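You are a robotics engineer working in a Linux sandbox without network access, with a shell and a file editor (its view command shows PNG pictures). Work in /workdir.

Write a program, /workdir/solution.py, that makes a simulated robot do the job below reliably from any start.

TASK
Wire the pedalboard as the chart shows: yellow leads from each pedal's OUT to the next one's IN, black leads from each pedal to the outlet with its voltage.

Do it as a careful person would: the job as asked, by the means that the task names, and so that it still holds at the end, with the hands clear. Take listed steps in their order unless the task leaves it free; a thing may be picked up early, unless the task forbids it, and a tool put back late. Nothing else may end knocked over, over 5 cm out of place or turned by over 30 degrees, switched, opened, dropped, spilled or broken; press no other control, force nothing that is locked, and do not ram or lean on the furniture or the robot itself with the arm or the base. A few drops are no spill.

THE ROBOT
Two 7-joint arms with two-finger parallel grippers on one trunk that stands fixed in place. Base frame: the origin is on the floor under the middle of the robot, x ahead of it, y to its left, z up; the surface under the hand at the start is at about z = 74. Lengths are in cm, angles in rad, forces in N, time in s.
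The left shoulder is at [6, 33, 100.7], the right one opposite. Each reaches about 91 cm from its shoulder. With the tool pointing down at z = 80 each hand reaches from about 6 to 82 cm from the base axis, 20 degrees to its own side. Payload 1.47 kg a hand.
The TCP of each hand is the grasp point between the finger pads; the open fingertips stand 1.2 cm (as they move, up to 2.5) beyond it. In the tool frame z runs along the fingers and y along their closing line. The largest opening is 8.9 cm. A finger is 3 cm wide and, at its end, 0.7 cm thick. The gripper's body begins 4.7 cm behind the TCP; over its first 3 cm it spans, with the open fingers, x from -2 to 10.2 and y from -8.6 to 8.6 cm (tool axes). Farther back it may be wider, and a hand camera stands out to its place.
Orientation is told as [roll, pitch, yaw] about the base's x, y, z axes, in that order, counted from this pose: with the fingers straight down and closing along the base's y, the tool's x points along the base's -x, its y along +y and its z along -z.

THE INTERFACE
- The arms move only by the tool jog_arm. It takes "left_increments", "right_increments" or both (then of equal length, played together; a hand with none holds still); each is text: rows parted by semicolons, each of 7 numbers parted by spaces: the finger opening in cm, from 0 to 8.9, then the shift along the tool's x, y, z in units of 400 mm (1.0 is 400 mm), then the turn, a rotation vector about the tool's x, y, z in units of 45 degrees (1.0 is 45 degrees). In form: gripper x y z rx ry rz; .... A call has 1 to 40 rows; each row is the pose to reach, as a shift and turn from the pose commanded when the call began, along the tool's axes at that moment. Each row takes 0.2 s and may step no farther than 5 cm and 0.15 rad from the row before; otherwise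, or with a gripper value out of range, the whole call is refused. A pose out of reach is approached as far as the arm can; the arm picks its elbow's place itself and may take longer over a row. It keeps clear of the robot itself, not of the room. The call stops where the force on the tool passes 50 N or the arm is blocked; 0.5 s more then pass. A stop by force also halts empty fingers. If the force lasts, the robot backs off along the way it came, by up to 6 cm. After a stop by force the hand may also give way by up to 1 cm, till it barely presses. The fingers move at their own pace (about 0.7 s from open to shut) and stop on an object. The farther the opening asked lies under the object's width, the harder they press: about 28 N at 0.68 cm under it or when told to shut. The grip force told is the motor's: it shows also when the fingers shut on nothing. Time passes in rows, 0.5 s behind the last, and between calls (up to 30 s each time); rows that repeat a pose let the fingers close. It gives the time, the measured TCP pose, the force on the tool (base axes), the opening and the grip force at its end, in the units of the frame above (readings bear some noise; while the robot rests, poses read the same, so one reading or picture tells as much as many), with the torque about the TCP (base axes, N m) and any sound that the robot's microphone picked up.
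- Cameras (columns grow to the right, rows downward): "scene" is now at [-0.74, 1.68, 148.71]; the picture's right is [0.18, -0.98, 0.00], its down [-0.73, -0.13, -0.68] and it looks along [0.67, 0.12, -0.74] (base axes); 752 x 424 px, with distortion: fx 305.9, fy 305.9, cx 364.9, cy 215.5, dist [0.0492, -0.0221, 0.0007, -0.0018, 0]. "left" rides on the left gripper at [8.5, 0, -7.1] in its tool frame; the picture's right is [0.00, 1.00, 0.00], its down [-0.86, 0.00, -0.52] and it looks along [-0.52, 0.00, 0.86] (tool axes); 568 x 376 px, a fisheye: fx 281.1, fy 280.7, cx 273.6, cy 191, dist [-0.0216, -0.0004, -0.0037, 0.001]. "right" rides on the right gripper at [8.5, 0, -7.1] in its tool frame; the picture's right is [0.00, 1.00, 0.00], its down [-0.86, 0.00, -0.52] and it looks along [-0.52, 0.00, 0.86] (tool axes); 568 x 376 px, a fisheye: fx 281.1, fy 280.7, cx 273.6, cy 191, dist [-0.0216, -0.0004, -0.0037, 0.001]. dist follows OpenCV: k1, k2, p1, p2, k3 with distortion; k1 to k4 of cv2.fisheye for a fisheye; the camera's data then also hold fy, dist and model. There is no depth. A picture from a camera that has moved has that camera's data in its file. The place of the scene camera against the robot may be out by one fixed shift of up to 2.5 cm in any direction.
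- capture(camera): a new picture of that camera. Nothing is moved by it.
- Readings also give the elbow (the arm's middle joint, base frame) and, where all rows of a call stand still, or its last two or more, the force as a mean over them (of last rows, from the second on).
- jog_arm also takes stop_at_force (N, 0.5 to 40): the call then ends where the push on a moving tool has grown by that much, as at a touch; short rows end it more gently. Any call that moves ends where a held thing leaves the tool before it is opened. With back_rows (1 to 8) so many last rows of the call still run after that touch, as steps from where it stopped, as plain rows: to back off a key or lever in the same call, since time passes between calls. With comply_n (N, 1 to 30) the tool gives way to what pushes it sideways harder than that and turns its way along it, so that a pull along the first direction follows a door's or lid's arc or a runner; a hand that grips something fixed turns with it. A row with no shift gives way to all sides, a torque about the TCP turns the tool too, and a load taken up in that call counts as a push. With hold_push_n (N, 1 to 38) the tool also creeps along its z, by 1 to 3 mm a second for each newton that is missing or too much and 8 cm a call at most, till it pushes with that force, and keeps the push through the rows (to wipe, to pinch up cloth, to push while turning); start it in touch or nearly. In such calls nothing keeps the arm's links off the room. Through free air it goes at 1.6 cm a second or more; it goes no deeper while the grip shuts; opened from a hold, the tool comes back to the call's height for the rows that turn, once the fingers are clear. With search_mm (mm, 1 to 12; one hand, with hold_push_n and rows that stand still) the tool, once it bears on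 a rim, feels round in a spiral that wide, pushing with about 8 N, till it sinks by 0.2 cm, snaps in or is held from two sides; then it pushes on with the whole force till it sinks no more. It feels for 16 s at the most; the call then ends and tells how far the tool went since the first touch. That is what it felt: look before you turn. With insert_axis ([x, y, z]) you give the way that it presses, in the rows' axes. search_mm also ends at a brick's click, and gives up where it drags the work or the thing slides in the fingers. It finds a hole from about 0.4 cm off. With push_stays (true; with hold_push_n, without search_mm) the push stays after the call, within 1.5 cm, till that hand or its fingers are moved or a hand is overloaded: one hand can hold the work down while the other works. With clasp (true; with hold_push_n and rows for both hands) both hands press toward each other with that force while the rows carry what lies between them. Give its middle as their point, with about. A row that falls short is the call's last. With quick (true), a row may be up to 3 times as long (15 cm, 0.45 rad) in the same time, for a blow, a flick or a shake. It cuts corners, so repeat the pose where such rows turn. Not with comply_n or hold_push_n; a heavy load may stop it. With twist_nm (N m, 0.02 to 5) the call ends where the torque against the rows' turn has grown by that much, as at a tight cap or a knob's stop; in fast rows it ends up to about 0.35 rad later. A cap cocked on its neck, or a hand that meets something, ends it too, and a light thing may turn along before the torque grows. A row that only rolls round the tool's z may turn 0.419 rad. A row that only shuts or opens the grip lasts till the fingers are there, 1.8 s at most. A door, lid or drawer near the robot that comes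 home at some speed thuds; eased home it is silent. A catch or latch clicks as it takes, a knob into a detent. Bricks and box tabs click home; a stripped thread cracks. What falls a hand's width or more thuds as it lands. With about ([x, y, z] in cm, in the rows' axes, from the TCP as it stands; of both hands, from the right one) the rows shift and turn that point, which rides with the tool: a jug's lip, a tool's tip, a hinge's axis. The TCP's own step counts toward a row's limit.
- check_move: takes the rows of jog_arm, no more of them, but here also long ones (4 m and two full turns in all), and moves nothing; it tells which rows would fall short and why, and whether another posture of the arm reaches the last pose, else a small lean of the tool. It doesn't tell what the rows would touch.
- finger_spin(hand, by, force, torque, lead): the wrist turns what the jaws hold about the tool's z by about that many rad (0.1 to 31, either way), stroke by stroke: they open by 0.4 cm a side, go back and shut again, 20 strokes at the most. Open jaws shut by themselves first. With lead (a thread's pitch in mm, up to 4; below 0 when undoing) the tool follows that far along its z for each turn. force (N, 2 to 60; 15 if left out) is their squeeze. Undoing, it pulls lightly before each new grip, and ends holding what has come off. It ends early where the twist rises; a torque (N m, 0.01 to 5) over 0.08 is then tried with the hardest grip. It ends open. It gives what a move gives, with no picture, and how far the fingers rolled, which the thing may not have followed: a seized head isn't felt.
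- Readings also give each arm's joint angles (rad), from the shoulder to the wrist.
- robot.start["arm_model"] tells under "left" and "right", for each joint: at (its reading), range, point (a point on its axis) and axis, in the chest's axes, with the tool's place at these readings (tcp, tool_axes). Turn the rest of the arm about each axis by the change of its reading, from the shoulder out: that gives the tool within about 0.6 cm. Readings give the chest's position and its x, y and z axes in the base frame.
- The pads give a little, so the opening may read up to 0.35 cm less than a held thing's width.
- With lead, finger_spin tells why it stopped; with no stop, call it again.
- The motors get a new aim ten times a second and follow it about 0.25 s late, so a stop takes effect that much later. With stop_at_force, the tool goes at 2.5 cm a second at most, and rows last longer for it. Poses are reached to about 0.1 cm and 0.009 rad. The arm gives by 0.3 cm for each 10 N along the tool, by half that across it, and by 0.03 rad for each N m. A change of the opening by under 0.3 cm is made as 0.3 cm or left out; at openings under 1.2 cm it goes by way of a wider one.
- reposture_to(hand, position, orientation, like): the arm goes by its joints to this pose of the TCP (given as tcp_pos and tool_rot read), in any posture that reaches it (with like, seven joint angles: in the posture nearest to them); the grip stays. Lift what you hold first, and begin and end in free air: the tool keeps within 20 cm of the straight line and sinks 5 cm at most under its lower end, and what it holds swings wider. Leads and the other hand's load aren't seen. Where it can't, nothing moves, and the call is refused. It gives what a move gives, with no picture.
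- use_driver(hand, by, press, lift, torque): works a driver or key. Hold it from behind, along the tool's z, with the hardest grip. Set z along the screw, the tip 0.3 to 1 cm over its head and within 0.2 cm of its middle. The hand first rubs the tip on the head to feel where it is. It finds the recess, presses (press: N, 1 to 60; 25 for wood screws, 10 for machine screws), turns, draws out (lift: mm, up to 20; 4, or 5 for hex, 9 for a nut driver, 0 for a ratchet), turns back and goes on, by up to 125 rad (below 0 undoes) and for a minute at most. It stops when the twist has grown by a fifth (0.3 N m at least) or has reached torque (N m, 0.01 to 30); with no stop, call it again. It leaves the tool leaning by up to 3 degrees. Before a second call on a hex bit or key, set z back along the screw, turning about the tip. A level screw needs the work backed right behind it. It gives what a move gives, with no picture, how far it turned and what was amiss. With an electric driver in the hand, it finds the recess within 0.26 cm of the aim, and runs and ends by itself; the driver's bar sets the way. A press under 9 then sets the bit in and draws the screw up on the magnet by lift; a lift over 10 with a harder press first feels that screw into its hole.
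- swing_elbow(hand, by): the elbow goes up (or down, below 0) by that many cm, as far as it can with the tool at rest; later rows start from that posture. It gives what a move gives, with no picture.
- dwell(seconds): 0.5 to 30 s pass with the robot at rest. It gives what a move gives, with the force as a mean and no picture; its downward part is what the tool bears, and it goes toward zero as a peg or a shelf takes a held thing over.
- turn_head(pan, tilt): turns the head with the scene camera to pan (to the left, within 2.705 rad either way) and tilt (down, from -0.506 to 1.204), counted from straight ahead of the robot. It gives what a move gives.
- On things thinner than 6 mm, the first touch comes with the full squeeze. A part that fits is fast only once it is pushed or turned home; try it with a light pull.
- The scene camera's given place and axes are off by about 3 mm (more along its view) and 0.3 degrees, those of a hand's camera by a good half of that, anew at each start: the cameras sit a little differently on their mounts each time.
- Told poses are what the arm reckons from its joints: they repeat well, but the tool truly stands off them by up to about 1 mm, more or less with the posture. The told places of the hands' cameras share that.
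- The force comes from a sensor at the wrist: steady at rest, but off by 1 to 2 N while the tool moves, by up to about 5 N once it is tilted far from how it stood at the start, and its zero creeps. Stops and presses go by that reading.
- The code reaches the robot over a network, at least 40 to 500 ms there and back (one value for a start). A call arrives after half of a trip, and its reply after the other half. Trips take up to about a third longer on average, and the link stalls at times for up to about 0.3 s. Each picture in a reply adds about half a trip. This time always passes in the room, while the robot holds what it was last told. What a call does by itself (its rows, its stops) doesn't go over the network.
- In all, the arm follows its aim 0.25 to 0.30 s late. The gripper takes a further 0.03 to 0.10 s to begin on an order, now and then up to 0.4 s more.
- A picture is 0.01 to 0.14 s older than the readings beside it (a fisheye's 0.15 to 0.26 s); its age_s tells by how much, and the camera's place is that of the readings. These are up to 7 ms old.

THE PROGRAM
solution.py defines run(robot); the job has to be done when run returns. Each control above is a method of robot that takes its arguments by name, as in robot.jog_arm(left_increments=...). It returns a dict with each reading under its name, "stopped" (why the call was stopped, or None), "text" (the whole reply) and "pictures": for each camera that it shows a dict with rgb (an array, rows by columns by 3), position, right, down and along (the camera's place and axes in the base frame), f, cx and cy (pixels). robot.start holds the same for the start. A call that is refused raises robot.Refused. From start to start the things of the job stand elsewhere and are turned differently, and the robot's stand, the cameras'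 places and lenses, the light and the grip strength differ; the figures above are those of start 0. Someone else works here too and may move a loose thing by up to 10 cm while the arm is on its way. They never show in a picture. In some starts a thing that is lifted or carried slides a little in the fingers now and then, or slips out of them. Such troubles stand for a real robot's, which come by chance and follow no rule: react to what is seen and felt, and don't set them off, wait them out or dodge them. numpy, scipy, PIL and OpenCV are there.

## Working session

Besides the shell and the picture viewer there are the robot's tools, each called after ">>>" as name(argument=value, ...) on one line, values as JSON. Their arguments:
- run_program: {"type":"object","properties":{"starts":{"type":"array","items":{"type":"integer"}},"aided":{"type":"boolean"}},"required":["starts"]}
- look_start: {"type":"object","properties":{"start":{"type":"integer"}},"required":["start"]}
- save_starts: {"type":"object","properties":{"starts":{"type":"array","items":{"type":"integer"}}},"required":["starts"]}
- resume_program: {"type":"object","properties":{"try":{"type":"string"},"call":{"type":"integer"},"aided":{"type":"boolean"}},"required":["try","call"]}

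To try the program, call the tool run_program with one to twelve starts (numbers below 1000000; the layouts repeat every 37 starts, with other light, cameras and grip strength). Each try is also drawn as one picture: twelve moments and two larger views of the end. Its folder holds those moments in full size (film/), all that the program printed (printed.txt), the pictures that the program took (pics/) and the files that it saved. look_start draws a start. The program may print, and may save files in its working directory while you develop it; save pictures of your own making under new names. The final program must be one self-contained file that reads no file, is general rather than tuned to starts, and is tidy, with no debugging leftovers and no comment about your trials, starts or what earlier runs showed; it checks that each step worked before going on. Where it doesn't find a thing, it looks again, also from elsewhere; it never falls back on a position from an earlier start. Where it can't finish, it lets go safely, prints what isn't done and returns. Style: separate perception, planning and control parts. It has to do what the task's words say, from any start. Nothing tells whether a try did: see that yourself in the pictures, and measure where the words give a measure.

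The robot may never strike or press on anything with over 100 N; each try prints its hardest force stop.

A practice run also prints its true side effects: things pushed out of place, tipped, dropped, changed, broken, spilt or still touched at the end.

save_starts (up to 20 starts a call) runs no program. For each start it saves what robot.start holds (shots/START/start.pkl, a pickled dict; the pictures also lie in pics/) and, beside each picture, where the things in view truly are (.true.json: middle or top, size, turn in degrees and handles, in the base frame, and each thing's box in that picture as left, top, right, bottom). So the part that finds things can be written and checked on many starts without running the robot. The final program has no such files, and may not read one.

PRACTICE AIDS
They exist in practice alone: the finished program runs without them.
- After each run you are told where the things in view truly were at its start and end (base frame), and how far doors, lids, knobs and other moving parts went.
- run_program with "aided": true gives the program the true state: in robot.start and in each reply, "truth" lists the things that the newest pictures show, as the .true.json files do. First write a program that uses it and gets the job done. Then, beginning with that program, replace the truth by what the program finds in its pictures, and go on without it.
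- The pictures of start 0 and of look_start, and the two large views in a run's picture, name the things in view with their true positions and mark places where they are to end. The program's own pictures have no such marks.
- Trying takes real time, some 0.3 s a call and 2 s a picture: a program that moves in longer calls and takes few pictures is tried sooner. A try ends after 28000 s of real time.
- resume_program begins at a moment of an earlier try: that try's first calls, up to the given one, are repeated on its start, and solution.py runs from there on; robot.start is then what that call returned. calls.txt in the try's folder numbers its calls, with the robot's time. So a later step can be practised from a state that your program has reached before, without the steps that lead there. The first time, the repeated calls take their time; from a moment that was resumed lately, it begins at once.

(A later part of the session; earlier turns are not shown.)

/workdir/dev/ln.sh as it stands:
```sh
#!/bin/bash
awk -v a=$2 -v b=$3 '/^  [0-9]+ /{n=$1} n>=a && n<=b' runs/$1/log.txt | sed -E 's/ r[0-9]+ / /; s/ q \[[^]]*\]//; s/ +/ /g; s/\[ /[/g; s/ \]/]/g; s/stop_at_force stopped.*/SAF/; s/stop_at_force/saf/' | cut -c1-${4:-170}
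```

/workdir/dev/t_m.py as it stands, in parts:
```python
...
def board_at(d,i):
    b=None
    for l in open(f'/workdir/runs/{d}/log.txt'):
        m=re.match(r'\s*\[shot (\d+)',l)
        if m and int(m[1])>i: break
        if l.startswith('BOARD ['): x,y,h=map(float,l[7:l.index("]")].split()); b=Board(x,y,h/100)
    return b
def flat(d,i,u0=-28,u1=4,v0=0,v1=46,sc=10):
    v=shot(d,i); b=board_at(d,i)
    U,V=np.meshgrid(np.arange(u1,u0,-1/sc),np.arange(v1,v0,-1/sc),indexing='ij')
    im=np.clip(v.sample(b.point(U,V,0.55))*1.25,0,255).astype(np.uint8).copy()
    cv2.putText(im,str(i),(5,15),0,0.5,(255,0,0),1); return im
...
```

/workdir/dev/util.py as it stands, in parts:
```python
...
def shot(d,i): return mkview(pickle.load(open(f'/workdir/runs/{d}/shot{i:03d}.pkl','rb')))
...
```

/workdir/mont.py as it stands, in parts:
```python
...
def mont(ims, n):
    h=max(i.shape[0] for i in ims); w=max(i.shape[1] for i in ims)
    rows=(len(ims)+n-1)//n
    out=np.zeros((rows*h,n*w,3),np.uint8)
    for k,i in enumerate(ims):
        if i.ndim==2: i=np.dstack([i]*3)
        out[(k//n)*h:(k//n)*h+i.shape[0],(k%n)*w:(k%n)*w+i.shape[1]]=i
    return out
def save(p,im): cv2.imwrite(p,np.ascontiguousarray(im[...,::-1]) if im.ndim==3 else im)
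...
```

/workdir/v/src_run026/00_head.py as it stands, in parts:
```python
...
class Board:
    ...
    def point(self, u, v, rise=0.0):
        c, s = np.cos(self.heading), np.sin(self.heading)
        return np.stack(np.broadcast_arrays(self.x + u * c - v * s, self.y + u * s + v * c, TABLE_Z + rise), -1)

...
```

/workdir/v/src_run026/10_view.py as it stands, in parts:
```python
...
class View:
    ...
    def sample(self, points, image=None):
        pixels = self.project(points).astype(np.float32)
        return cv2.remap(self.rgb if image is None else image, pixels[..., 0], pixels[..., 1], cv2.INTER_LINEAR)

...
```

```bash
cd /workdir && dev/ln.sh 026_start51 333 346 200; dev/ln.sh 026_start51 405 414 200; python -m dev.t_mm 026s51:52 56 60 64 68 95 96 97
```

```text
 333 l jog3 t565 [53.69 45.45 78.71] err [0.04 0.04 0.04] h2.88/2.88 tilt0.103 F [-0.1 0.6 -0.2] gap 2.42 
 334 l jog5 t567 [53.63 45.38 76.65] err [-0.02 -0.03 -0.02] h2.87/2.88 tilt0.103 F [-0.7 0.3 1.3] gap 2.38 saf 
 335 l jog1 t568 [53.61 45.37 76.65] err [-0.02 -0.01 0.] h2.87/2.87 tilt0.094 F [-0.3 0.2 0.1] gap 1.21 
 [shot 54 call 336]
HOLD 1.21 [2.18 0.11 2.26] [-0.17 -0.1]
CARRY hoist True
 337 l jog40 t577 [41.57 45.69 85.22] err [-0.01 0.06 0.09] h2.23/2.22 tilt0.094 F [0.1 0.1 -0.3] gap 1.21 saf 
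 338 l jog31 t584 [26.92 45.91 88.93] err [0.06 -0.05 -0.07] h-0.02/-0.02 tilt0.096 F [-0.2 -0.1 -0.6] gap 1.21 saf 
 339 l jog40 t592 [37.09 45.77 106.] err [0.04 0.05 0.07] h-0.02/-0.02 tilt0.440 F [-0.2 0. -0.5] gap 1.21 saf heard: thud, thud
 340 l jog19 t597 [41.9 45.53 113.92] err [0.04 -0.1 -0.08] h-0.02/-0.02 tilt0.593 F [0. 0.2 -0.3] gap 1.21 saf 
LANDING [-19. -4.]
 341 l jog40 t605 [41.83 25.61 113.9] err [-0.09 0.01 -0.06] h-0.02/-0.02 tilt0.593 F [-0.2 0.5 -0.4] gap 1.21 saf 
 342 l jog40 t614 [41.91 5.62 114.15] err [-0.03 -0.04 0.15] h-0.03/-0.02 tilt0.604 F [-0.1 0.2 -0.2] gap 1.21 saf 
 343 l jog6 t616 [41.9 4.18 113.97] err [-0.04 0.01 -0.03] h-0.02/-0.02 tilt0.604 F [-0.1 0.4 -0.3] gap 1.21 saf 
 344 l jog40 t624 [49.84 19.31 104.38] err [-0.02 0.07 -0.03] h-0.02/-0.02 tilt0.307 F [-0.3 0.2 -0.2] gap 1.21 saf 
 345 l jog40 t633 [55.04 29.15 89.26] err [-0.02 0.02 0.06] h-0.02/-0.02 tilt0.120 F [-0.1 0.1 -0.1] gap 1.21 saf 
 346 l jog10 t636 [55.67 30.35 84.54] err [-0.04 -0.03 -0.01] h-0.02/-0.02 tilt0.093 F [-0.1 0.2 0.] gap 1.21 saf 
 [shot 55 call 347]
HOLD 1.21 [2.01 0.1 2.25] [-0.01 0.02]
BOARD [61.14 7.53 -2.63] 0.14
STEADY [4.32 4.45] 0.65 0.30
 405 r jog5 t733 [47.46 -28.77 76.68] err [0.03 0. 0.01] h2.71/2.71 tilt0.101 F [-0.3 -0.2 -0.5] gap 2.42 saf 
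 406 r jog1 t734 [47.45 -28.77 76.67] err [-0.01 0. -0.01] h2.71/2.71 tilt0.101 F [-0.5 -0.2 -0.6] gap 1.21 
 [shot 62 call 407]
HOLD 1.21 [2.21 0.06 2.3] [-0.15 -0.15]
CARRY hoist True
 408 r jog40 t743 [35.8 -26.92 86.24] err [0. -0.03 -0.01] h1.48/1.48 tilt0.096 F [-0.4 -0.3 -0.3] gap 1.21 saf 
 409 r jog22 t748 [25.49 -24.7 88.95] err [-0.01 0. -0.05] h-0.03/-0.03 tilt0.099 F [-0.7 -0.5 -0.6] gap 1.21 saf 
 410 r jog40 t756 [35.47 -27.34 105.96] err [-0.01 -0.01 0.03] h-0.02/-0.03 tilt0.440 F [-0.7 -0.2 -1.3] gap 1.21 saf heard: thud
 411 r jog19 t761 [40.26 -28.62 114.02] err [0.03 -0.04 0.02] h-0.03/-0.03 tilt0.597 F [-0.7 0. -1.3] gap 1.21 saf 
LANDING [-19. 4.]
 412 r jog40 t770 [41.21 -8.77 113.93] err [-0.04 0.04 -0.08] h-0.03/-0.03 tilt0.597 F [-0.5 -0.4 -1.2] gap 1.21 saf 
 413 r jog40 t778 [42.16 11.01 114.08] err [-0.07 0.01 0.08] h-0.02/-0.03 tilt0.604 F [-0.4 -0.2 -1.1] gap 1.21 saf 
 414 r jog5 t780 [42.31 11.97 113.94] err [0.03 -0.02 -0.06] h-0.03/-0.03 tilt0.602 F [-0.4 -0.6 -1.1] gap 1.21 saf 
```

View /workdir/v/a.png

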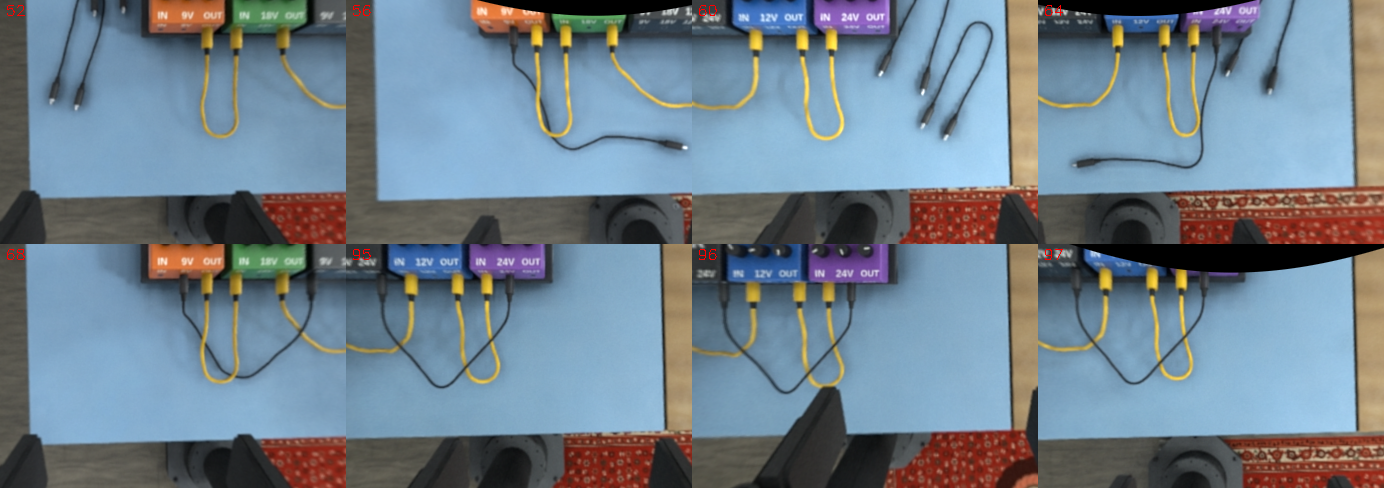

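```bash
cd /workdir && cat > dev/t_q.py <<'E'
from dev.t_m import *
d='026_start51'
ims=[flat(d,i,u0=-22,u1=30,v0=14,v1=54,sc=8) for i in (1,52,53)] 
v=shot(d,0); b=board_at(d,5); U,V=np.meshgrid(np.arange(30,-22,-1/8),np.arange(54,14,-1/8),indexing='ij')
ims[0]=np.clip(v.sample(b.point(U,V,0.55))*1.25,0,255).astype(np.uint8)
ims.append(cv2.resize(shot(d,55).rgb.astype(np.uint8),(628,416))[:, 100:500])
save('v/a.png',mont(ims,4))
E
python -m dev.t_q; ls runs/026_start51/film | head -20
```

```text
00_0s.png
01_49s.png
02_109s.png
03_180s.png
04_283s.png
05_436s.png
06_684s.png
07_854s.png
08_1053s.png
09_1300s.png
10_1687s.png
11_1983s.png
```

View /workdir/v/a.png

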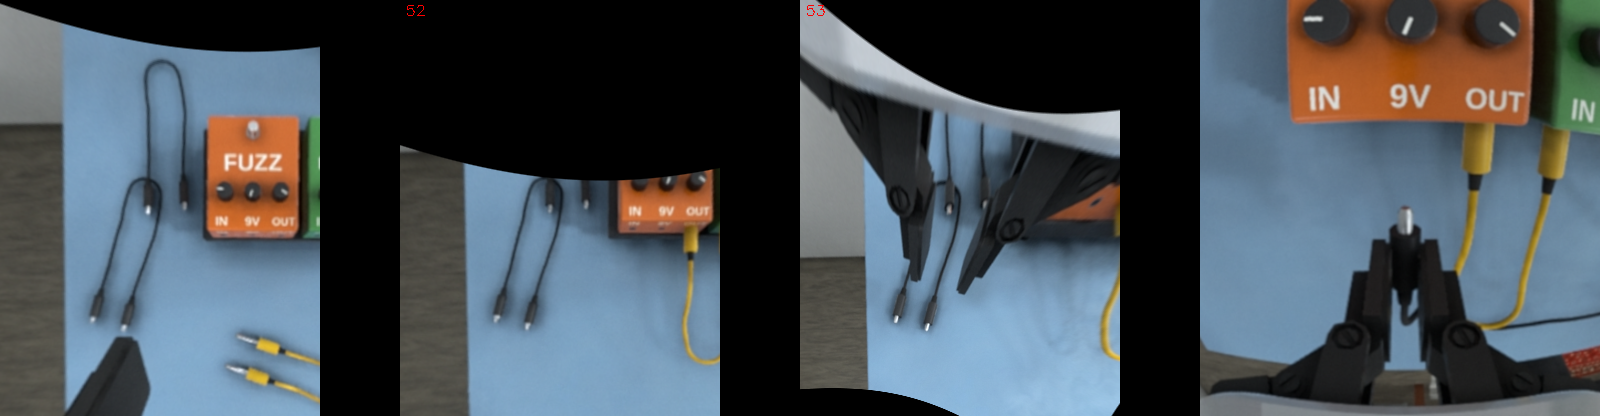

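```bash
cd /workdir && cat > dev/t_c.py <<'E'
from dev.t_m import *
# centre views: specs run:shot, optional first arg v range
args=sys.argv[1:]; v0,v1=-27,27
if ',' in args[0]: v0,v1=map(float,args.pop(0).split(','))
ims=[]
for spec in args:
    if ':' in spec: d,spec=spec.split(':'); d=d if '_' in d else d.replace('s','_start')
    ims.append(flat(d,int(spec),u0=-30,u1=4,v0=v0,v1=v1,sc=345/(v1-v0)))
save('v/a.png',mont(ims,4))
E
python -m dev.t_c 026s42:10 14 18 20 39 40 026s51:14 18 21 26 31 37
```

```text
(no output)
```

View /workdir/v/a.png

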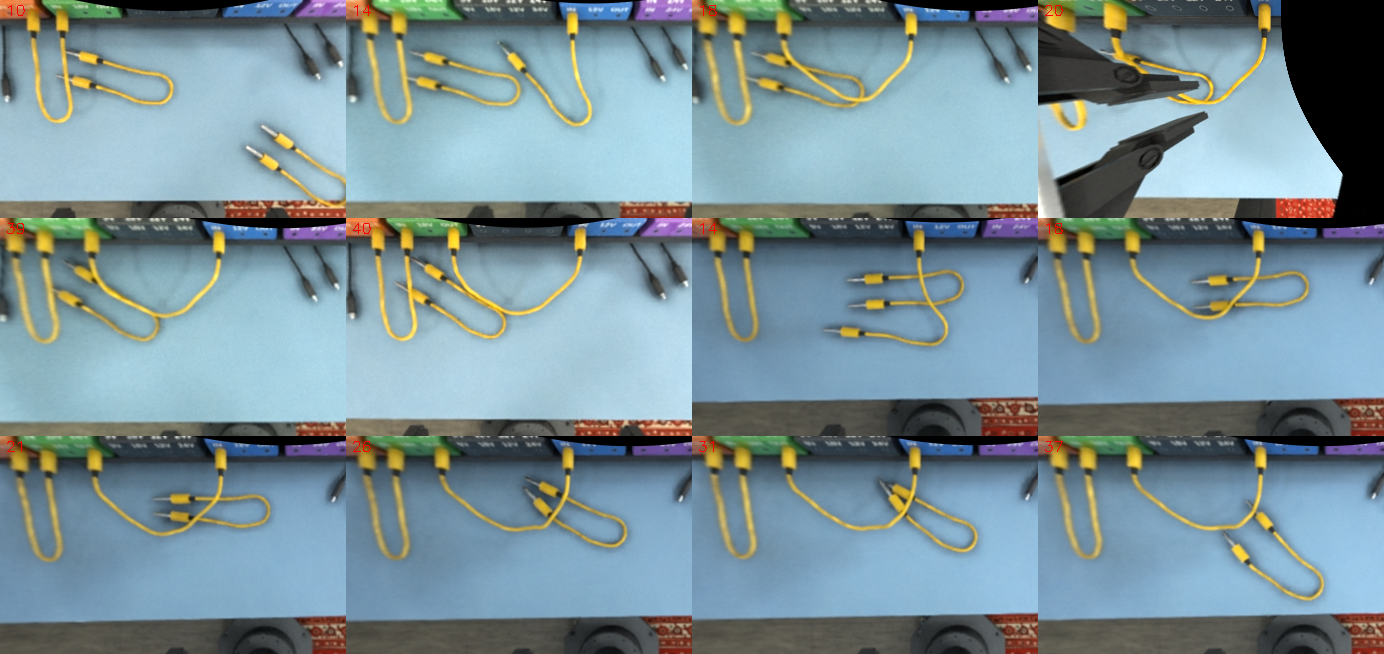

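```bash
cd /workdir && dev/ln.sh 026_start42 477 488 190; echo; dev/ln.sh 026_start51 148 152 190;  echo; dev/ln.sh 026_start51 483 488 190; echo; dev/ln.sh 026_start48 293 306 170; dev/ln.sh 026_start48 334 350 170; python -m dev.t_c -14,40 026s48:26 30 31 33 35 37 41 43
```

```text
 477 r jog10 t937 [58.58 -19.76 84.68] err [-0.02 0.08 0.05] h-0.01/-0.01 tilt0.093 F [0. 0.9 -0.5] gap 1.19 saf 
 [shot 69 call 478]
HOLD 1.19 [2.18 -0.23 2.35] [0.02 -0.02]
BOARD [64.73 2.77 -0.88] 0.06
STEADY [4.6 -4.52] -0.50 0.20
 479 l travel0 t941 [69.31 -1.67 92.99] err [0.02 0.13 -0.01] h-0.50/-0.50 tilt0.201 F [0. -1.3 0.4] gap 8.89 
 480 l jog3 t942 [69.31 -1.77 86.83] err [0.02 0.03 0.14] h-0.50/-0.50 tilt0.199 F [0.3 -1.5 0.7] gap 0.00 
 481 l jog1 t944 [69.24 -1.93 84.93] err [-0.05 -0.13 -0.06] h-0.50/-0.50 tilt0.197 F [0.5 -1.4 0.5] gap 0.00 
 482 l jog4 t945 [69.31 -1.89 83.76] err [0.02 -0.09 0.77] h-0.50/-0.50 tilt0.197 F [0.2 -1.8 1.2] gap 0.00 SAF
 483 r jog1 t946 [60.49 -19.93 84.57] err [-0.03 -0.09 -0.11] h-0.00/-0.01 tilt0.093 F [0.2 0.7 -0.8] gap 1.19 
 484 r jog8 t948 [60.49 -19.82 80.96] err [-0.03 0.02 0.1] h-0.01/-0.01 tilt0.101 F [0.1 0.9 -0.4] gap 1.19 saf 
 485 r jog1 t949 [60.56 -19.83 80.83] err [0.04 0.01 -0.03] h-0.01/-0.01 tilt0.092 F [0.4 0.8 -0.6] gap 1.19 
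 486 r jog6 t951 [61.43 -19.85 80.79] err [-0.29 -0. -0.07] h-0.01/-0.01 tilt0.101 F [2.2 0.9 -1.3] gap 1.19 SAF
 487 l nudge3 t952 [69.18 -1.86 83.76] err [1.06 -0.28 3.01] h-0.50/0.00 tilt0.239 F [5.5 -2.3 28.5] gap 0.00 
 PUSH 0.69 [1.8 0.1 -0.7] 0.00 -0.00 1.19 other [0. -1.2 0.7]
 488 r nudge2 t954 [61.45 -19.87 80.84] err [-0.38 -0.02 0.08] h-0.00/0.00 tilt0.087 F [-6.4 0.4 2.7] gap 1.19 
 PUSH 0.67 [-6.8 -0.4 3.3] -0.01 0.01 1.19 other [6.7 -3. 27.9]

 148 r jog3 t248 [52.28 4.85 78.73] err [0.1 0.04 0.06] h1.62/1.62 tilt0.099 F [-0.3 0. 0.2] gap 2.42 
 149 r jog5 t249 [52.11 4.81 76.68] err [-0.07 -0. 0.01] h1.62/1.62 tilt0.099 F [-1. -0.2 0.7] gap 2.42 saf 
 150 r jog1 t254 [52.43 5.04 77.8] err [0.32 0.23 1.12] h1.63/1.62 tilt0.110 F [-0.4 0.1 6.] gap 0.39 stopped in row 1 (right hand): the force on the tool passed its limit at 50 N (the readi
 [shot 20 call 151]
HOLD 0.39 [1.83 0.02 3.32] False
 152 r jog1 t256 [52.33 4.94 77.75] err [-0.1 -0.1 -0.05] h1.63/1.63 tilt0.110 F [-0.5 -1.2 2.4] gap 2.11 

 483 r jog2 t901 [54.06 -17.29 78.66] err [-0.05 -0.01 0.04] h-0.36/-0.37 tilt0.448 F [-0.2 -0.3 -0.9] gap 2.15 
 484 r jog5 t903 [54.18 -17.22 76.95] err [0.07 0.06 0.33] h-0.37/-0.37 tilt0.450 F [-0.4 -0.7 -1.] gap 2.15 SAF
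 485 r jog1 t904 [54.21 -17.29 77.1] err [0.03 -0.07 0.15] h-0.37/-0.37 tilt0.454 F [-0.8 -0.4 2.] gap 0.00 
 486 r jog24 t905 [54.09 -17.31 78.01] err [7.64 4.23 0.84] h-0.37/-0.37 tilt0.450 F [-0.2 -1. -1.] gap 0.00 SAF
 487 r jog1 t907 [54.08 -17.24 78.01] err [-0.01 0.07 0.] h-0.37/-0.37 tilt0.452 F [-0.1 -1.2 -1.] gap 3.47 
 488 r jog3 t908 [54.06 -17.22 86.46] err [-0.02 0.02 -0.04] h-0.37/-0.37 tilt0.450 F [0.1 -1. -1.1] gap 3.47 

 293 l jog3 t571 [61.03 22.04 85.66] err [-0.25 -0.07 -0.84] h-0.35/-0.35 tilt0.101 F [-0.1 -0.2 -0.6] gap 1.94 
 294 l jog4 t573 [61.24 22.07 93.02] err [-0.04 -0.04 0.02] h-0.35/-0.35 tilt0.117 F [-0.1 0. -0.5] gap 8.89 
LINK ('FUZZ 9V', 'POWER 9V') attempt 5 empty ['POWER 9V']
 295 l travel0 t574 [66.62 36.13 92.93] err [0.03 0.12 -0.07] h-0.03/-0.03 tilt0.101 F [0. 0.9 -0.6] gap 8.89 
 296 l jog2 t575 [66.53 35.85 86.59] err [-0.06 -0.16 0.02] h-0.03/-0.03 tilt0.099 F [-0.1 0.1 -0.8] gap 2.05 
 [shot 40 call 297]
BOARD [74.14 13.9 -0.89] 0.13
STEADY [3.19 -1.92] 0.56 0.80
 298 r travel0 t579 [77.34 11.96 93.01] err [0.02 0.01 0.01] h0.56/0.56 tilt0.799 F [-1.2 -0.7 1.] gap 8.89 
 299 r jog3 t581 [77.37 11.93 86.56] err [0.05 -0.02 -0.04] h0.56/0.56 tilt0.801 F [-1.2 -0.7 0.8] gap 0.00 
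 300 r jog1 t582 [77.29 11.96 84.97] err [-0.03 0.01 0.07] h0.56/0.56 tilt0.799 F [-1.1 -1.1 1.] gap 0.00 
 301 r jog5 t584 [77.39 11.99 83.77] err [0.07 0.04 0.87] h0.57/0.56 tilt0.797 F [-1.6 -0.8 1.4] gap 0.00 SAF
 302 l jog2 t585 [71.78 36.27 86.61] err [0.04 0.01 0.02] h-0.01/-0.01 tilt0.100 F [0. 0. -0.2] gap 2.05 
 303 l jog2 t586 [71.88 36.32 83.65] err [0.14 0.06 0.85] h-0.01/-0.01 tilt0.107 F [-2.3 0.3 9.7] gap 2.05 
 304 l jog6 t588 [71.84 36.31 83.64] err [0.1 0.05 2.84] h-0.01/-0.01 tilt0.098 F [0. 0.3 0.9] gap 2.05 SAF
ANEW FUZZ 9V False
 305 r jog1 t589 [77.19 11.97 86.32] err [-0.2 -0.02 -0.18] h0.57/0.57 tilt0.797 F [-1.8 -0.6 0.9] gap 0.00 
 306 r jog4 t592 [77.48 12.04 93.23] err [0.09 0.05 0.23] h0.57/0.57 tilt0.801 F [-1.1 -1. 0.8] gap 8.89 
 335 r travel0 t652 [81.74 -1.33 93.07] err [0.04 -0.06 0.07] h0.39/0.40 tilt0.702 F [-0.8 -1. 0.9] gap 8.89 
 336 r jog3 t654 [81.63 -1.34 86.69] err [-0.07 -0.07 0.] h0.39/0.40 tilt0.698 F [-0.7 -0.9 1.] gap 0.00 
 337 r jog1 t655 [81.77 -1.29 85.17] err [0.07 -0.02 0.18] h0.39/0.40 tilt0.701 F [-1.2 -0.8 1.5] gap 0.00 
 338 r jog5 t657 [81.81 -1.31 83.42] err [0.11 -0.04 0.43] h0.41/0.40 tilt0.700 F [1.3 -0.7 1.4] gap 0.00 SAF
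 339 l jog2 t658 [70.41 18.42 84.66] err [-0.01 -0.01 0.04] h0.00/0.00 tilt0.103 F [0.2 -0.2 -0.6] gap 1.22 
 340 l jog8 t660 [70.45 18.44 83.67] err [0.03 0.01 2.85] h-0.00/0.00 tilt0.101 F [-0.3 0.1 0.2] gap 1.22 SAF
 341 l jog4 t661 [69.45 18.42 87.66] err [-0. -0.02 -0.01] h-0.00/-0.00 tilt0.103 F [0. 0. -0.9] gap 1.22 
 342 r jog1 t663 [81.76 -1.2 86.29] err [-0.05 0.11 -0.21] h0.41/0.41 tilt0.701 F [-1. -0.9 1.4] gap 0.00 
 343 r jog4 t665 [81.86 -1.3 93.24] err [0.05 0.01 0.24] h0.41/0.41 tilt0.700 F [-0.9 -0.9 1.4] gap 8.89 
 344 r travel0 t668 [35.93 -52.06 103.69] err [-0.07 -0.04 -0.01] h-0.50/-0.50 tilt0.206 F [-0.2 -0.7 0.9] gap 8.89 
SETDOWN [-13.98 11.23]
 345 l jog31 t675 [59.15 24.93 85.02] err [-0.14 -0.03 0.02] h0.01/0.00 tilt0.101 F [0. -0.3 -0.4] gap 1.22 saf 
 346 l jog3 t676 [59.2 24.95 78.81] err [0.05 0.02 0.02] h0.01/0.01 tilt0.099 F [-0.1 -0.1 -0.4] gap 1.22 
 347 l jog5 t678 [59.21 24.91 76.73] err [0.06 -0.02 -0.06] h0.01/0.01 tilt0.099 F [0.1 -0.2 -0.3] gap 1.22 saf 
 348 l jog1 t680 [59.21 24.91 76.73] err [0. 0. 0.] h0.01/0.01 tilt0.099 F [-0.1 0.1 -0.2] gap 1.86 
 349 l jog3 t681 [59.03 24.94 86.5] err [-0.18 0.03 0.] h0.01/0.01 tilt0.100 F [-0.2 -0.2 -0.7] gap 1.86 
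 350 l jog4 t683 [59.25 24.93 93.] err [0.04 0.02 0.] h0.01/0.01 tilt0.100 F [-0.2 0.1 -0.6] gap 8.85 
```

View /workdir/v/a.png

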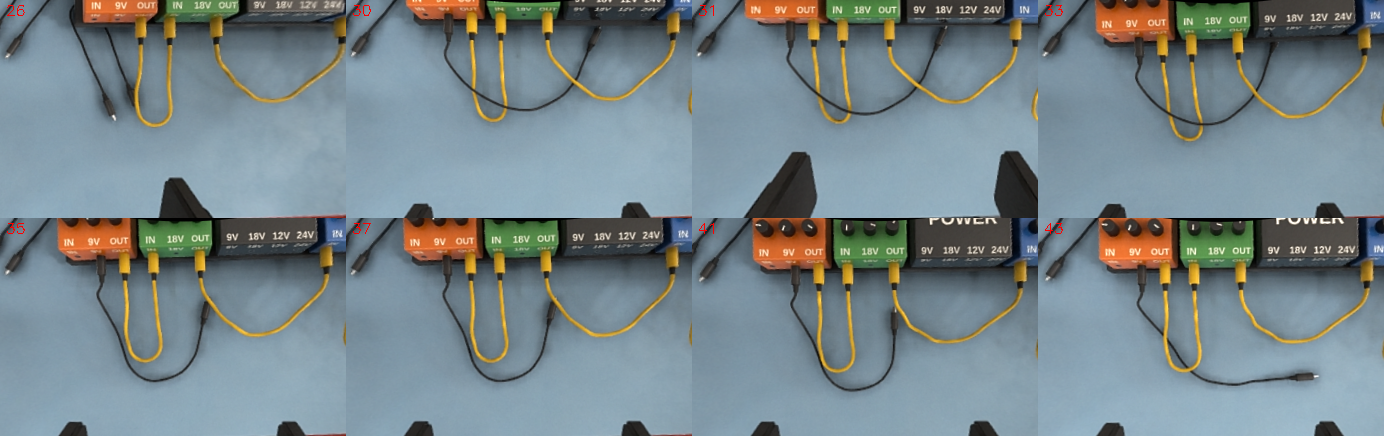

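```bash
cd /workdir && wc -l src/*.py && cat src/00_head.py src/10_view.py
```

```text
  174 src/00_head.py
  143 src/10_view.py
  201 src/20_table.py
   56 src/25_hand.py
  308 src/30_plan.py
  168 src/40_control.py
  504 src/50_job.py
 1554 total
"""Wire a pedalboard: three yellow patch leads and four black power leads.

Lengths are in cm and angles in rad, in the robot's base frame. The board's own
frame has u into the pedals' front faces and v along them, to the left.
A plug is held by its barrel with the hand camera over its pin.
"""
import functools
import itertools
from dataclasses import dataclass, replace

import cv2
import numpy as np
from scipy import ndimage
from scipy.optimize import least_squares
from scipy.spatial.transform import Rotation

# ------------------------------------------------------------------ the things


@dataclass(frozen=True)
class Kind:
    """The build of one kind of lead."""
    name: str
    pin: float          # length of the metal pin
    pin_radius: float
    radius: float       # of the barrel
    cord: float         # length from boot to boot
    cord_radius: float


PATCH = Kind('patch', 3.0, 0.32, 0.7, 25.5, 0.27)
POWER = Kind('power', 1.0, 0.275, 0.6, 32.0, 0.18)
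BARREL, BOOT = 2.6, 1.0

TABLE_Z = 74.0
BOARD_RISE, SOCKET_RISE, PEDAL_RISE, KNOB_RISE = 3.0, 4.73, 7.0, 8.8
BOARD_HALF, BOARD_DEPTH = 28.4, 12.5
PEDAL_HALF, PEDAL_DEPTH = 4.6, 11.8

# The pedals in signal order: name, supply, place along the board, hue of the case.
PEDALS = (('FUZZ', '9V', 22.4, 18), ('PHASER', '18V', 12.0, 122),
          ('DELAY', '12V', -12.0, 215), ('REVERB', '24V', -22.4, 280))
OUTLETS = {'9V': 4.65, '18V': 1.55, '12V': -1.55, '24V': -4.65}
SOCKETS = {f'POWER {volts}': v for volts, v in OUTLETS.items()}
for _name, _volts, _v, _ in PEDALS:
    SOCKETS.update({f'{_name} IN': _v + 3.2, f'{_name} {_volts}': _v, f'{_name} OUT': _v - 3.2})

# Bare places (u, v) on the tops, clear of the knobs and footswitches.
BARE_TOPS = ([(4.0, v) for v in np.linspace(-4.2, 4.2, 7)]
             + [(8.0, pedal[2] + side) for pedal in PEDALS for side in (-2.9, 2.9)])


@dataclass(frozen=True)
class Link:
    """One lead of the chart."""
    kind: Kind
    sockets: tuple

    @property
    def place(self):
        return np.mean([SOCKETS[socket] for socket in self.sockets])


# The power leads go from the outside in, so that no cord hangs before an outlet still to be used.
CHART = ([Link(PATCH, (f'{a[0]} OUT', f'{b[0]} IN')) for a, b in zip(PEDALS, PEDALS[1:])]
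         + [Link(POWER, (f'{PEDALS[k][0]} {PEDALS[k][1]}', f'POWER {PEDALS[k][1]}')) for k in (0, 3, 1, 2)])

# The gripper, in its tool frame.
PAD_HALF, FINGER_REACH, FINGER_THICK = 1.6, 2.5, 0.7
WIDE = 8.9
HANDS = ('left', 'right')

# -------------------------------------------------------------------- geometry

TOOL_DOWN = np.diag([-1.0, 1.0, -1.0])
UP = np.array([0.0, 0.0, 1.0])


def wrap(angle):
    return (angle + np.pi) % (2 * np.pi) - np.pi


def ahead(heading):
    """The level unit vector with this heading."""
    return np.stack(np.broadcast_arrays(np.cos(heading), np.sin(heading), 0.0), -1)


def bearing(vector):
    return np.arctan2(vector[..., 1], vector[..., 0])


def tool_axes(roll_pitch_yaw):
    return Rotation.from_euler('xyz', roll_pitch_yaw).as_matrix() @ TOOL_DOWN


@dataclass
class Pose:
    """A TCP pose: the heading of the camera's side, and the fingers' tilt that way."""
    at: np.ndarray
    heading: float
    tilt: float = 0.0

    @property
    def axes(self):
        return tool_axes([0.0, self.tilt, self.heading + np.pi])

    def moved(self, shift):
        return Pose(self.at + shift, self.heading, self.tilt)

    def risen(self, rise):
        return Pose(np.r_[self.at[:2], TABLE_Z + rise], self.heading, self.tilt)

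    def toward(self, other, share):
        return Pose(*(a + share * (b - a) for a, b in ((self.at, other.at), (self.heading, other.heading),
                                                       (self.tilt, other.tilt))))


@dataclass
class Board:
    """Where the middle of the pedals' front faces stands, and which way they face."""
    x: float
    y: float
    heading: float

    def point(self, u, v, rise=0.0):
        c, s = np.cos(self.heading), np.sin(self.heading)
        return np.stack(np.broadcast_arrays(self.x + u * c - v * s, self.y + u * s + v * c, TABLE_Z + rise), -1)

    def local(self, point):
        c, s = np.cos(self.heading), np.sin(self.heading)
        dx, dy = point[..., 0] - self.x, point[..., 1] - self.y
        return dx * c + dy * s, dy * c - dx * s

    def socket(self, name):
        return self.point(0.0, SOCKETS[name], SOCKET_RISE)

    def tail(self, name):
        """Where the cord leaves the plug in this socket."""
        return self.point(-BARREL - BOOT, SOCKETS[name], SOCKET_RISE)

    def distance(self, point):
        """The level distance from the board's outline."""
        u, v = self.local(point)
        return np.hypot(np.maximum(np.maximum(-u, u - BOARD_DEPTH), 0), np.maximum(abs(v) - BOARD_HALF, 0))


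@dataclass(eq=False)
class Plug:
    """A loose plug; its shoulder is where the pin leaves the barrel."""
    kind: Kind
    shoulder: np.ndarray
    heading: float
    score: float = 0.0
    range: float = 0.0

    def along(self, distance):
        return self.shoulder + np.multiply.outer(distance, ahead(self.heading))

    @property
    def middle(self):
        return self.along(-BARREL / 2)

    @property
    def tail(self):
        return self.along(-BARREL - BOOT)

    def overlaps(self, other):
        """Whether both are sightings of the same barrel."""
        way = (other.middle - self.middle)[:2]
        along = way @ ahead(self.heading)[:2]
        return abs(along) < 2.2 and way @ way - along ** 2 < 0.9 ** 2

    def is_like(self, other, within=1.2):
        return np.linalg.norm(other.middle - self.middle) < within and abs(wrap(other.heading - self.heading)) < 0.5
# ------------------------------------------------------------------ perception


def box_corners(xs, ys, zs):
    return np.array(list(itertools.product(xs, ys, zs)), float)


def box_edges(corners, count=12):
    """Points on all lines between the corners, as a fisheye bends them."""
    share = np.linspace(0, 1, count)[:, None]
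    return np.concatenate([a + share * (b - a) for a, b in itertools.combinations(corners, 2)])


class View:
    """One picture of a hand camera that sits setback behind its told place, with the hand's pose at the time."""

    def __init__(self, picture, tcp, axes, gap, setback=0.0):
        self.rgb = np.asarray(picture['rgb'], np.float32)
        self.tcp, self.axes, self.gap, self.setback = tcp, axes, gap, setback
        u, _, vt = np.linalg.svd(np.array([picture['right'], picture['down'], picture['along']], float).T)
        self.rotation = u @ vt
        self.position = np.array(picture['position'], float) - setback * self.rotation[:, 2]
        self.focal = np.array([picture['f'], picture.get('fy', picture['f'])])
        self.centre = np.array([picture['cx'], picture['cy']])
        self.dist = np.array(picture['dist'], float)

    def _lens(self, theta):
        k, t2 = self.dist, theta * theta
        return 1 + t2 * (k[0] + t2 * (k[1] + t2 * (k[2] + t2 * k[3])))

    def project(self, points):
        q = (points - self.position) @ self.rotation
        off = np.hypot(q[..., 0], q[..., 1]) + 1e-9
        theta = np.minimum(np.arctan2(off, q[..., 2]), 1.5)
        return q[..., :2] * (theta * self._lens(theta) / off)[..., None] * self.focal + self.centre

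    def rays(self, pixels):
        m = (pixels - self.centre) / self.focal
        off = np.hypot(m[..., 0], m[..., 1]) + 1e-9
        theta = off
        for _ in range(5):
            theta = off / self._lens(theta)
        return np.concatenate([m * (np.sin(theta) / off)[..., None], np.cos(theta)[..., None]], -1) @ self.rotation.T

    def flatten(self, points, z):
        """Where these points seem to lie on the level plane at z."""
        way = points - self.position
        return self.position + way * ((z - self.position[2]) / way[..., 2])[..., None]

    def sample(self, points, image=None):
        pixels = self.project(points).astype(np.float32)
        return cv2.remap(self.rgb if image is None else image, pixels[..., 0], pixels[..., 1], cv2.INTER_LINEAR)

    def open_pixels(self):
        """The part of the picture inside the lens's circle that the gripper leaves free."""
        rows, columns = np.indices(self.rgb.shape[:2])
        free = (np.hypot(columns - self.centre[0], rows - self.centre[1]) < 1.0 * self.focal[0]).astype(np.uint8)
        half = self.gap / 2
        tip = FINGER_REACH - 1.3 * (max(self.gap - 3.0, 0.0) / (WIDE - 3.0)) ** 2
        parts = [box_corners((-2, 2.8), (-6, 6), (-7, -4.7))]
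        for side in (-1, 1):
            parts.append(box_corners((-PAD_HALF, PAD_HALF), (side * half, side * (half + 1.3)), (tip - 4.2, tip)))
            parts.append(np.concatenate([
                box_corners((-1.3, 1.3), (side * half, side * (half + 1.9)), (tip - 3.9,)),
                box_corners((-1.3, 1.3), (side * half * 0.5, side * (half * 0.8 + 4.8)), (tip - 6.3, -6))]))
        for corners in parts:
            pixels = self.project(self.tcp + box_edges(corners, 4) @ self.axes.T)
            cv2.fillConvexPoly(free, cv2.convexHull(np.round(pixels).astype(np.int32)), 0)
        return cv2.erode(free, np.ones((11, 11), np.uint8), borderValue=0).astype(np.float32)


def level_grid(x0, x1, y0, y1, z, scale):
    xs, ys = np.arange(x0, x1, 1 / scale), np.arange(y0, y1, 1 / scale)
    return np.stack(np.broadcast_arrays(xs[:, None], ys[None, :], z), -1)


def spot_board(views):
    """The board's rough pose from the colours of the pedals' tops, or None."""
    scale = 2
    grid = level_grid(35, 105, -50, 70, TABLE_Z + PEDAL_RISE, scale)
    cases = np.zeros((len(PEDALS), *grid.shape[:2]), np.float32)
    for view in views:
        hue, saturation, value = cv2.split(cv2.cvtColor(view.sample(grid) / 255, cv2.COLOR_RGB2HSV))
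        for case, pedal, spread, least in zip(cases, PEDALS, (12, 30, 18, 25), (0.62, 0.35, 0.62, 0.35)):
            case[(abs((hue - pedal[3] + 180) % 360 - 180) < spread) & (saturation > least) & (value > 0.12)] = 1
    cases = [cv2.blur(case, (9 * scale + 1, 12 * scale + 1)) for case in cases]
    best, board = 1.2, None
    for heading in np.radians(np.arange(-30, 31, 1.5)):
        total = 0
        for case, pedal in zip(cases, PEDALS):
            dx, dy, _ = Board(0, 0, heading).point(5.5, pedal[2]) * scale
            total = total + cv2.warpAffine(case, np.float32([[1, 0, -dy], [0, 1, -dx]]), case.shape[::-1])
        total = cv2.GaussianBlur(total, (0, 0), 1.5)
        cell = np.unravel_index(total.argmax(), total.shape)
        if total[cell] > best:
            best, board = total[cell], Board(*grid[cell][:2], heading)
    return board


def pedal_outline(middle, camera_u, camera_v):
    """Places on a pedal's outline as seen from there: u, v, rise and the way out."""
    places = []
    for v in middle + np.linspace(-3.2, 3.2, 5):
        places += [(0.0, v, PEDAL_RISE if camera_u > 0 else BOARD_RISE, -1, 0), (PEDAL_DEPTH, v, PEDAL_RISE, 1, 0)]
    for side in (-1, 1):
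        if side * (camera_v - middle) < PEDAL_HALF:
            places += [(u, middle + side * PEDAL_HALF, PEDAL_RISE, 0, side) for u in (1.0, 1.8, 7.0, 8.5, 10.0)]
    return places


def find_edges(view, board, radius):
    """Where each pedal's colour ends: the places on the outlines, each with how far out the edge shows."""
    steps = np.arange(-radius - 0.6, radius + 0.6, 0.02)
    out, along = np.meshgrid(steps, np.linspace(-0.6, 0.6, 9))
    frame, edges = np.ones(view.rgb.shape[:2], np.float32), []
    for _, _, middle, hue in PEDALS:
        colour = view.rgb @ np.float32(np.cos(np.radians(hue - np.array([0, 120, 240]))) / 1.5)
        for u, v, rise, du, dv in pedal_outline(middle, *board.local(view.position)):
            strip = board.point(u + du * out + dv * along, v + dv * out + du * along, rise)
            profile = np.percentile(view.sample(strip, colour), 65, axis=0)
            shown = ndimage.minimum_filter1d(view.sample(strip, frame).min(0) > 0.99, 41) & (abs(steps) < radius)
            drop = -12.5 * ndimage.gaussian_filter1d(profile, 5, order=1) * shown
            inside = ndimage.uniform_filter1d(profile, 25, origin=12)[drop.argmax()]
            if inside > 8 and drop.max() > max(6, 0.3 * inside):
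                edges.append((u, v, rise, du, dv, steps[drop.argmax()]))
    return np.reshape(edges, (-1, 6)).T


def fit_board(view, board):
    """The board's pose and the camera's setback that fit the pedals' outlines, given a rough pose; else None."""
    for radius in (2.5, 0.8):
        u, v, rise, du, dv, out = find_edges(view, board, radius)
        if len(out) < 5:
            return None
        camera_u, camera_v = board.local(view.position)
        outward = np.outer(du, ahead(board.heading)) + np.outer(dv, ahead(board.heading + np.pi / 2))
        slope = (du * (u - camera_u) + dv * (v - camera_v)) / (view.position[2] - TABLE_Z - rise)
        effect = np.c_[du, dv, dv * u - du * v, (outward + np.outer(slope, UP)) @ view.rotation[:, 2]]
        fit = least_squares(lambda q: np.r_[(effect @ q - out) / (1 + slope ** 2), q[2], 0.1 * q[3]], np.zeros(4),
                            loss='cauchy', f_scale=0.07, x_scale=[1, 1, 0.05, 1])
        board = Board(*board.point(*fit.x[:2])[:2], board.heading + fit.x[2])
    good = abs(fit.fun[:-2]) < 0.2
    return (board, view.setback + fit.x[3]) if good[du != 0].sum() >= 3 and good[dv != 0].sum() >= 2 else None
```

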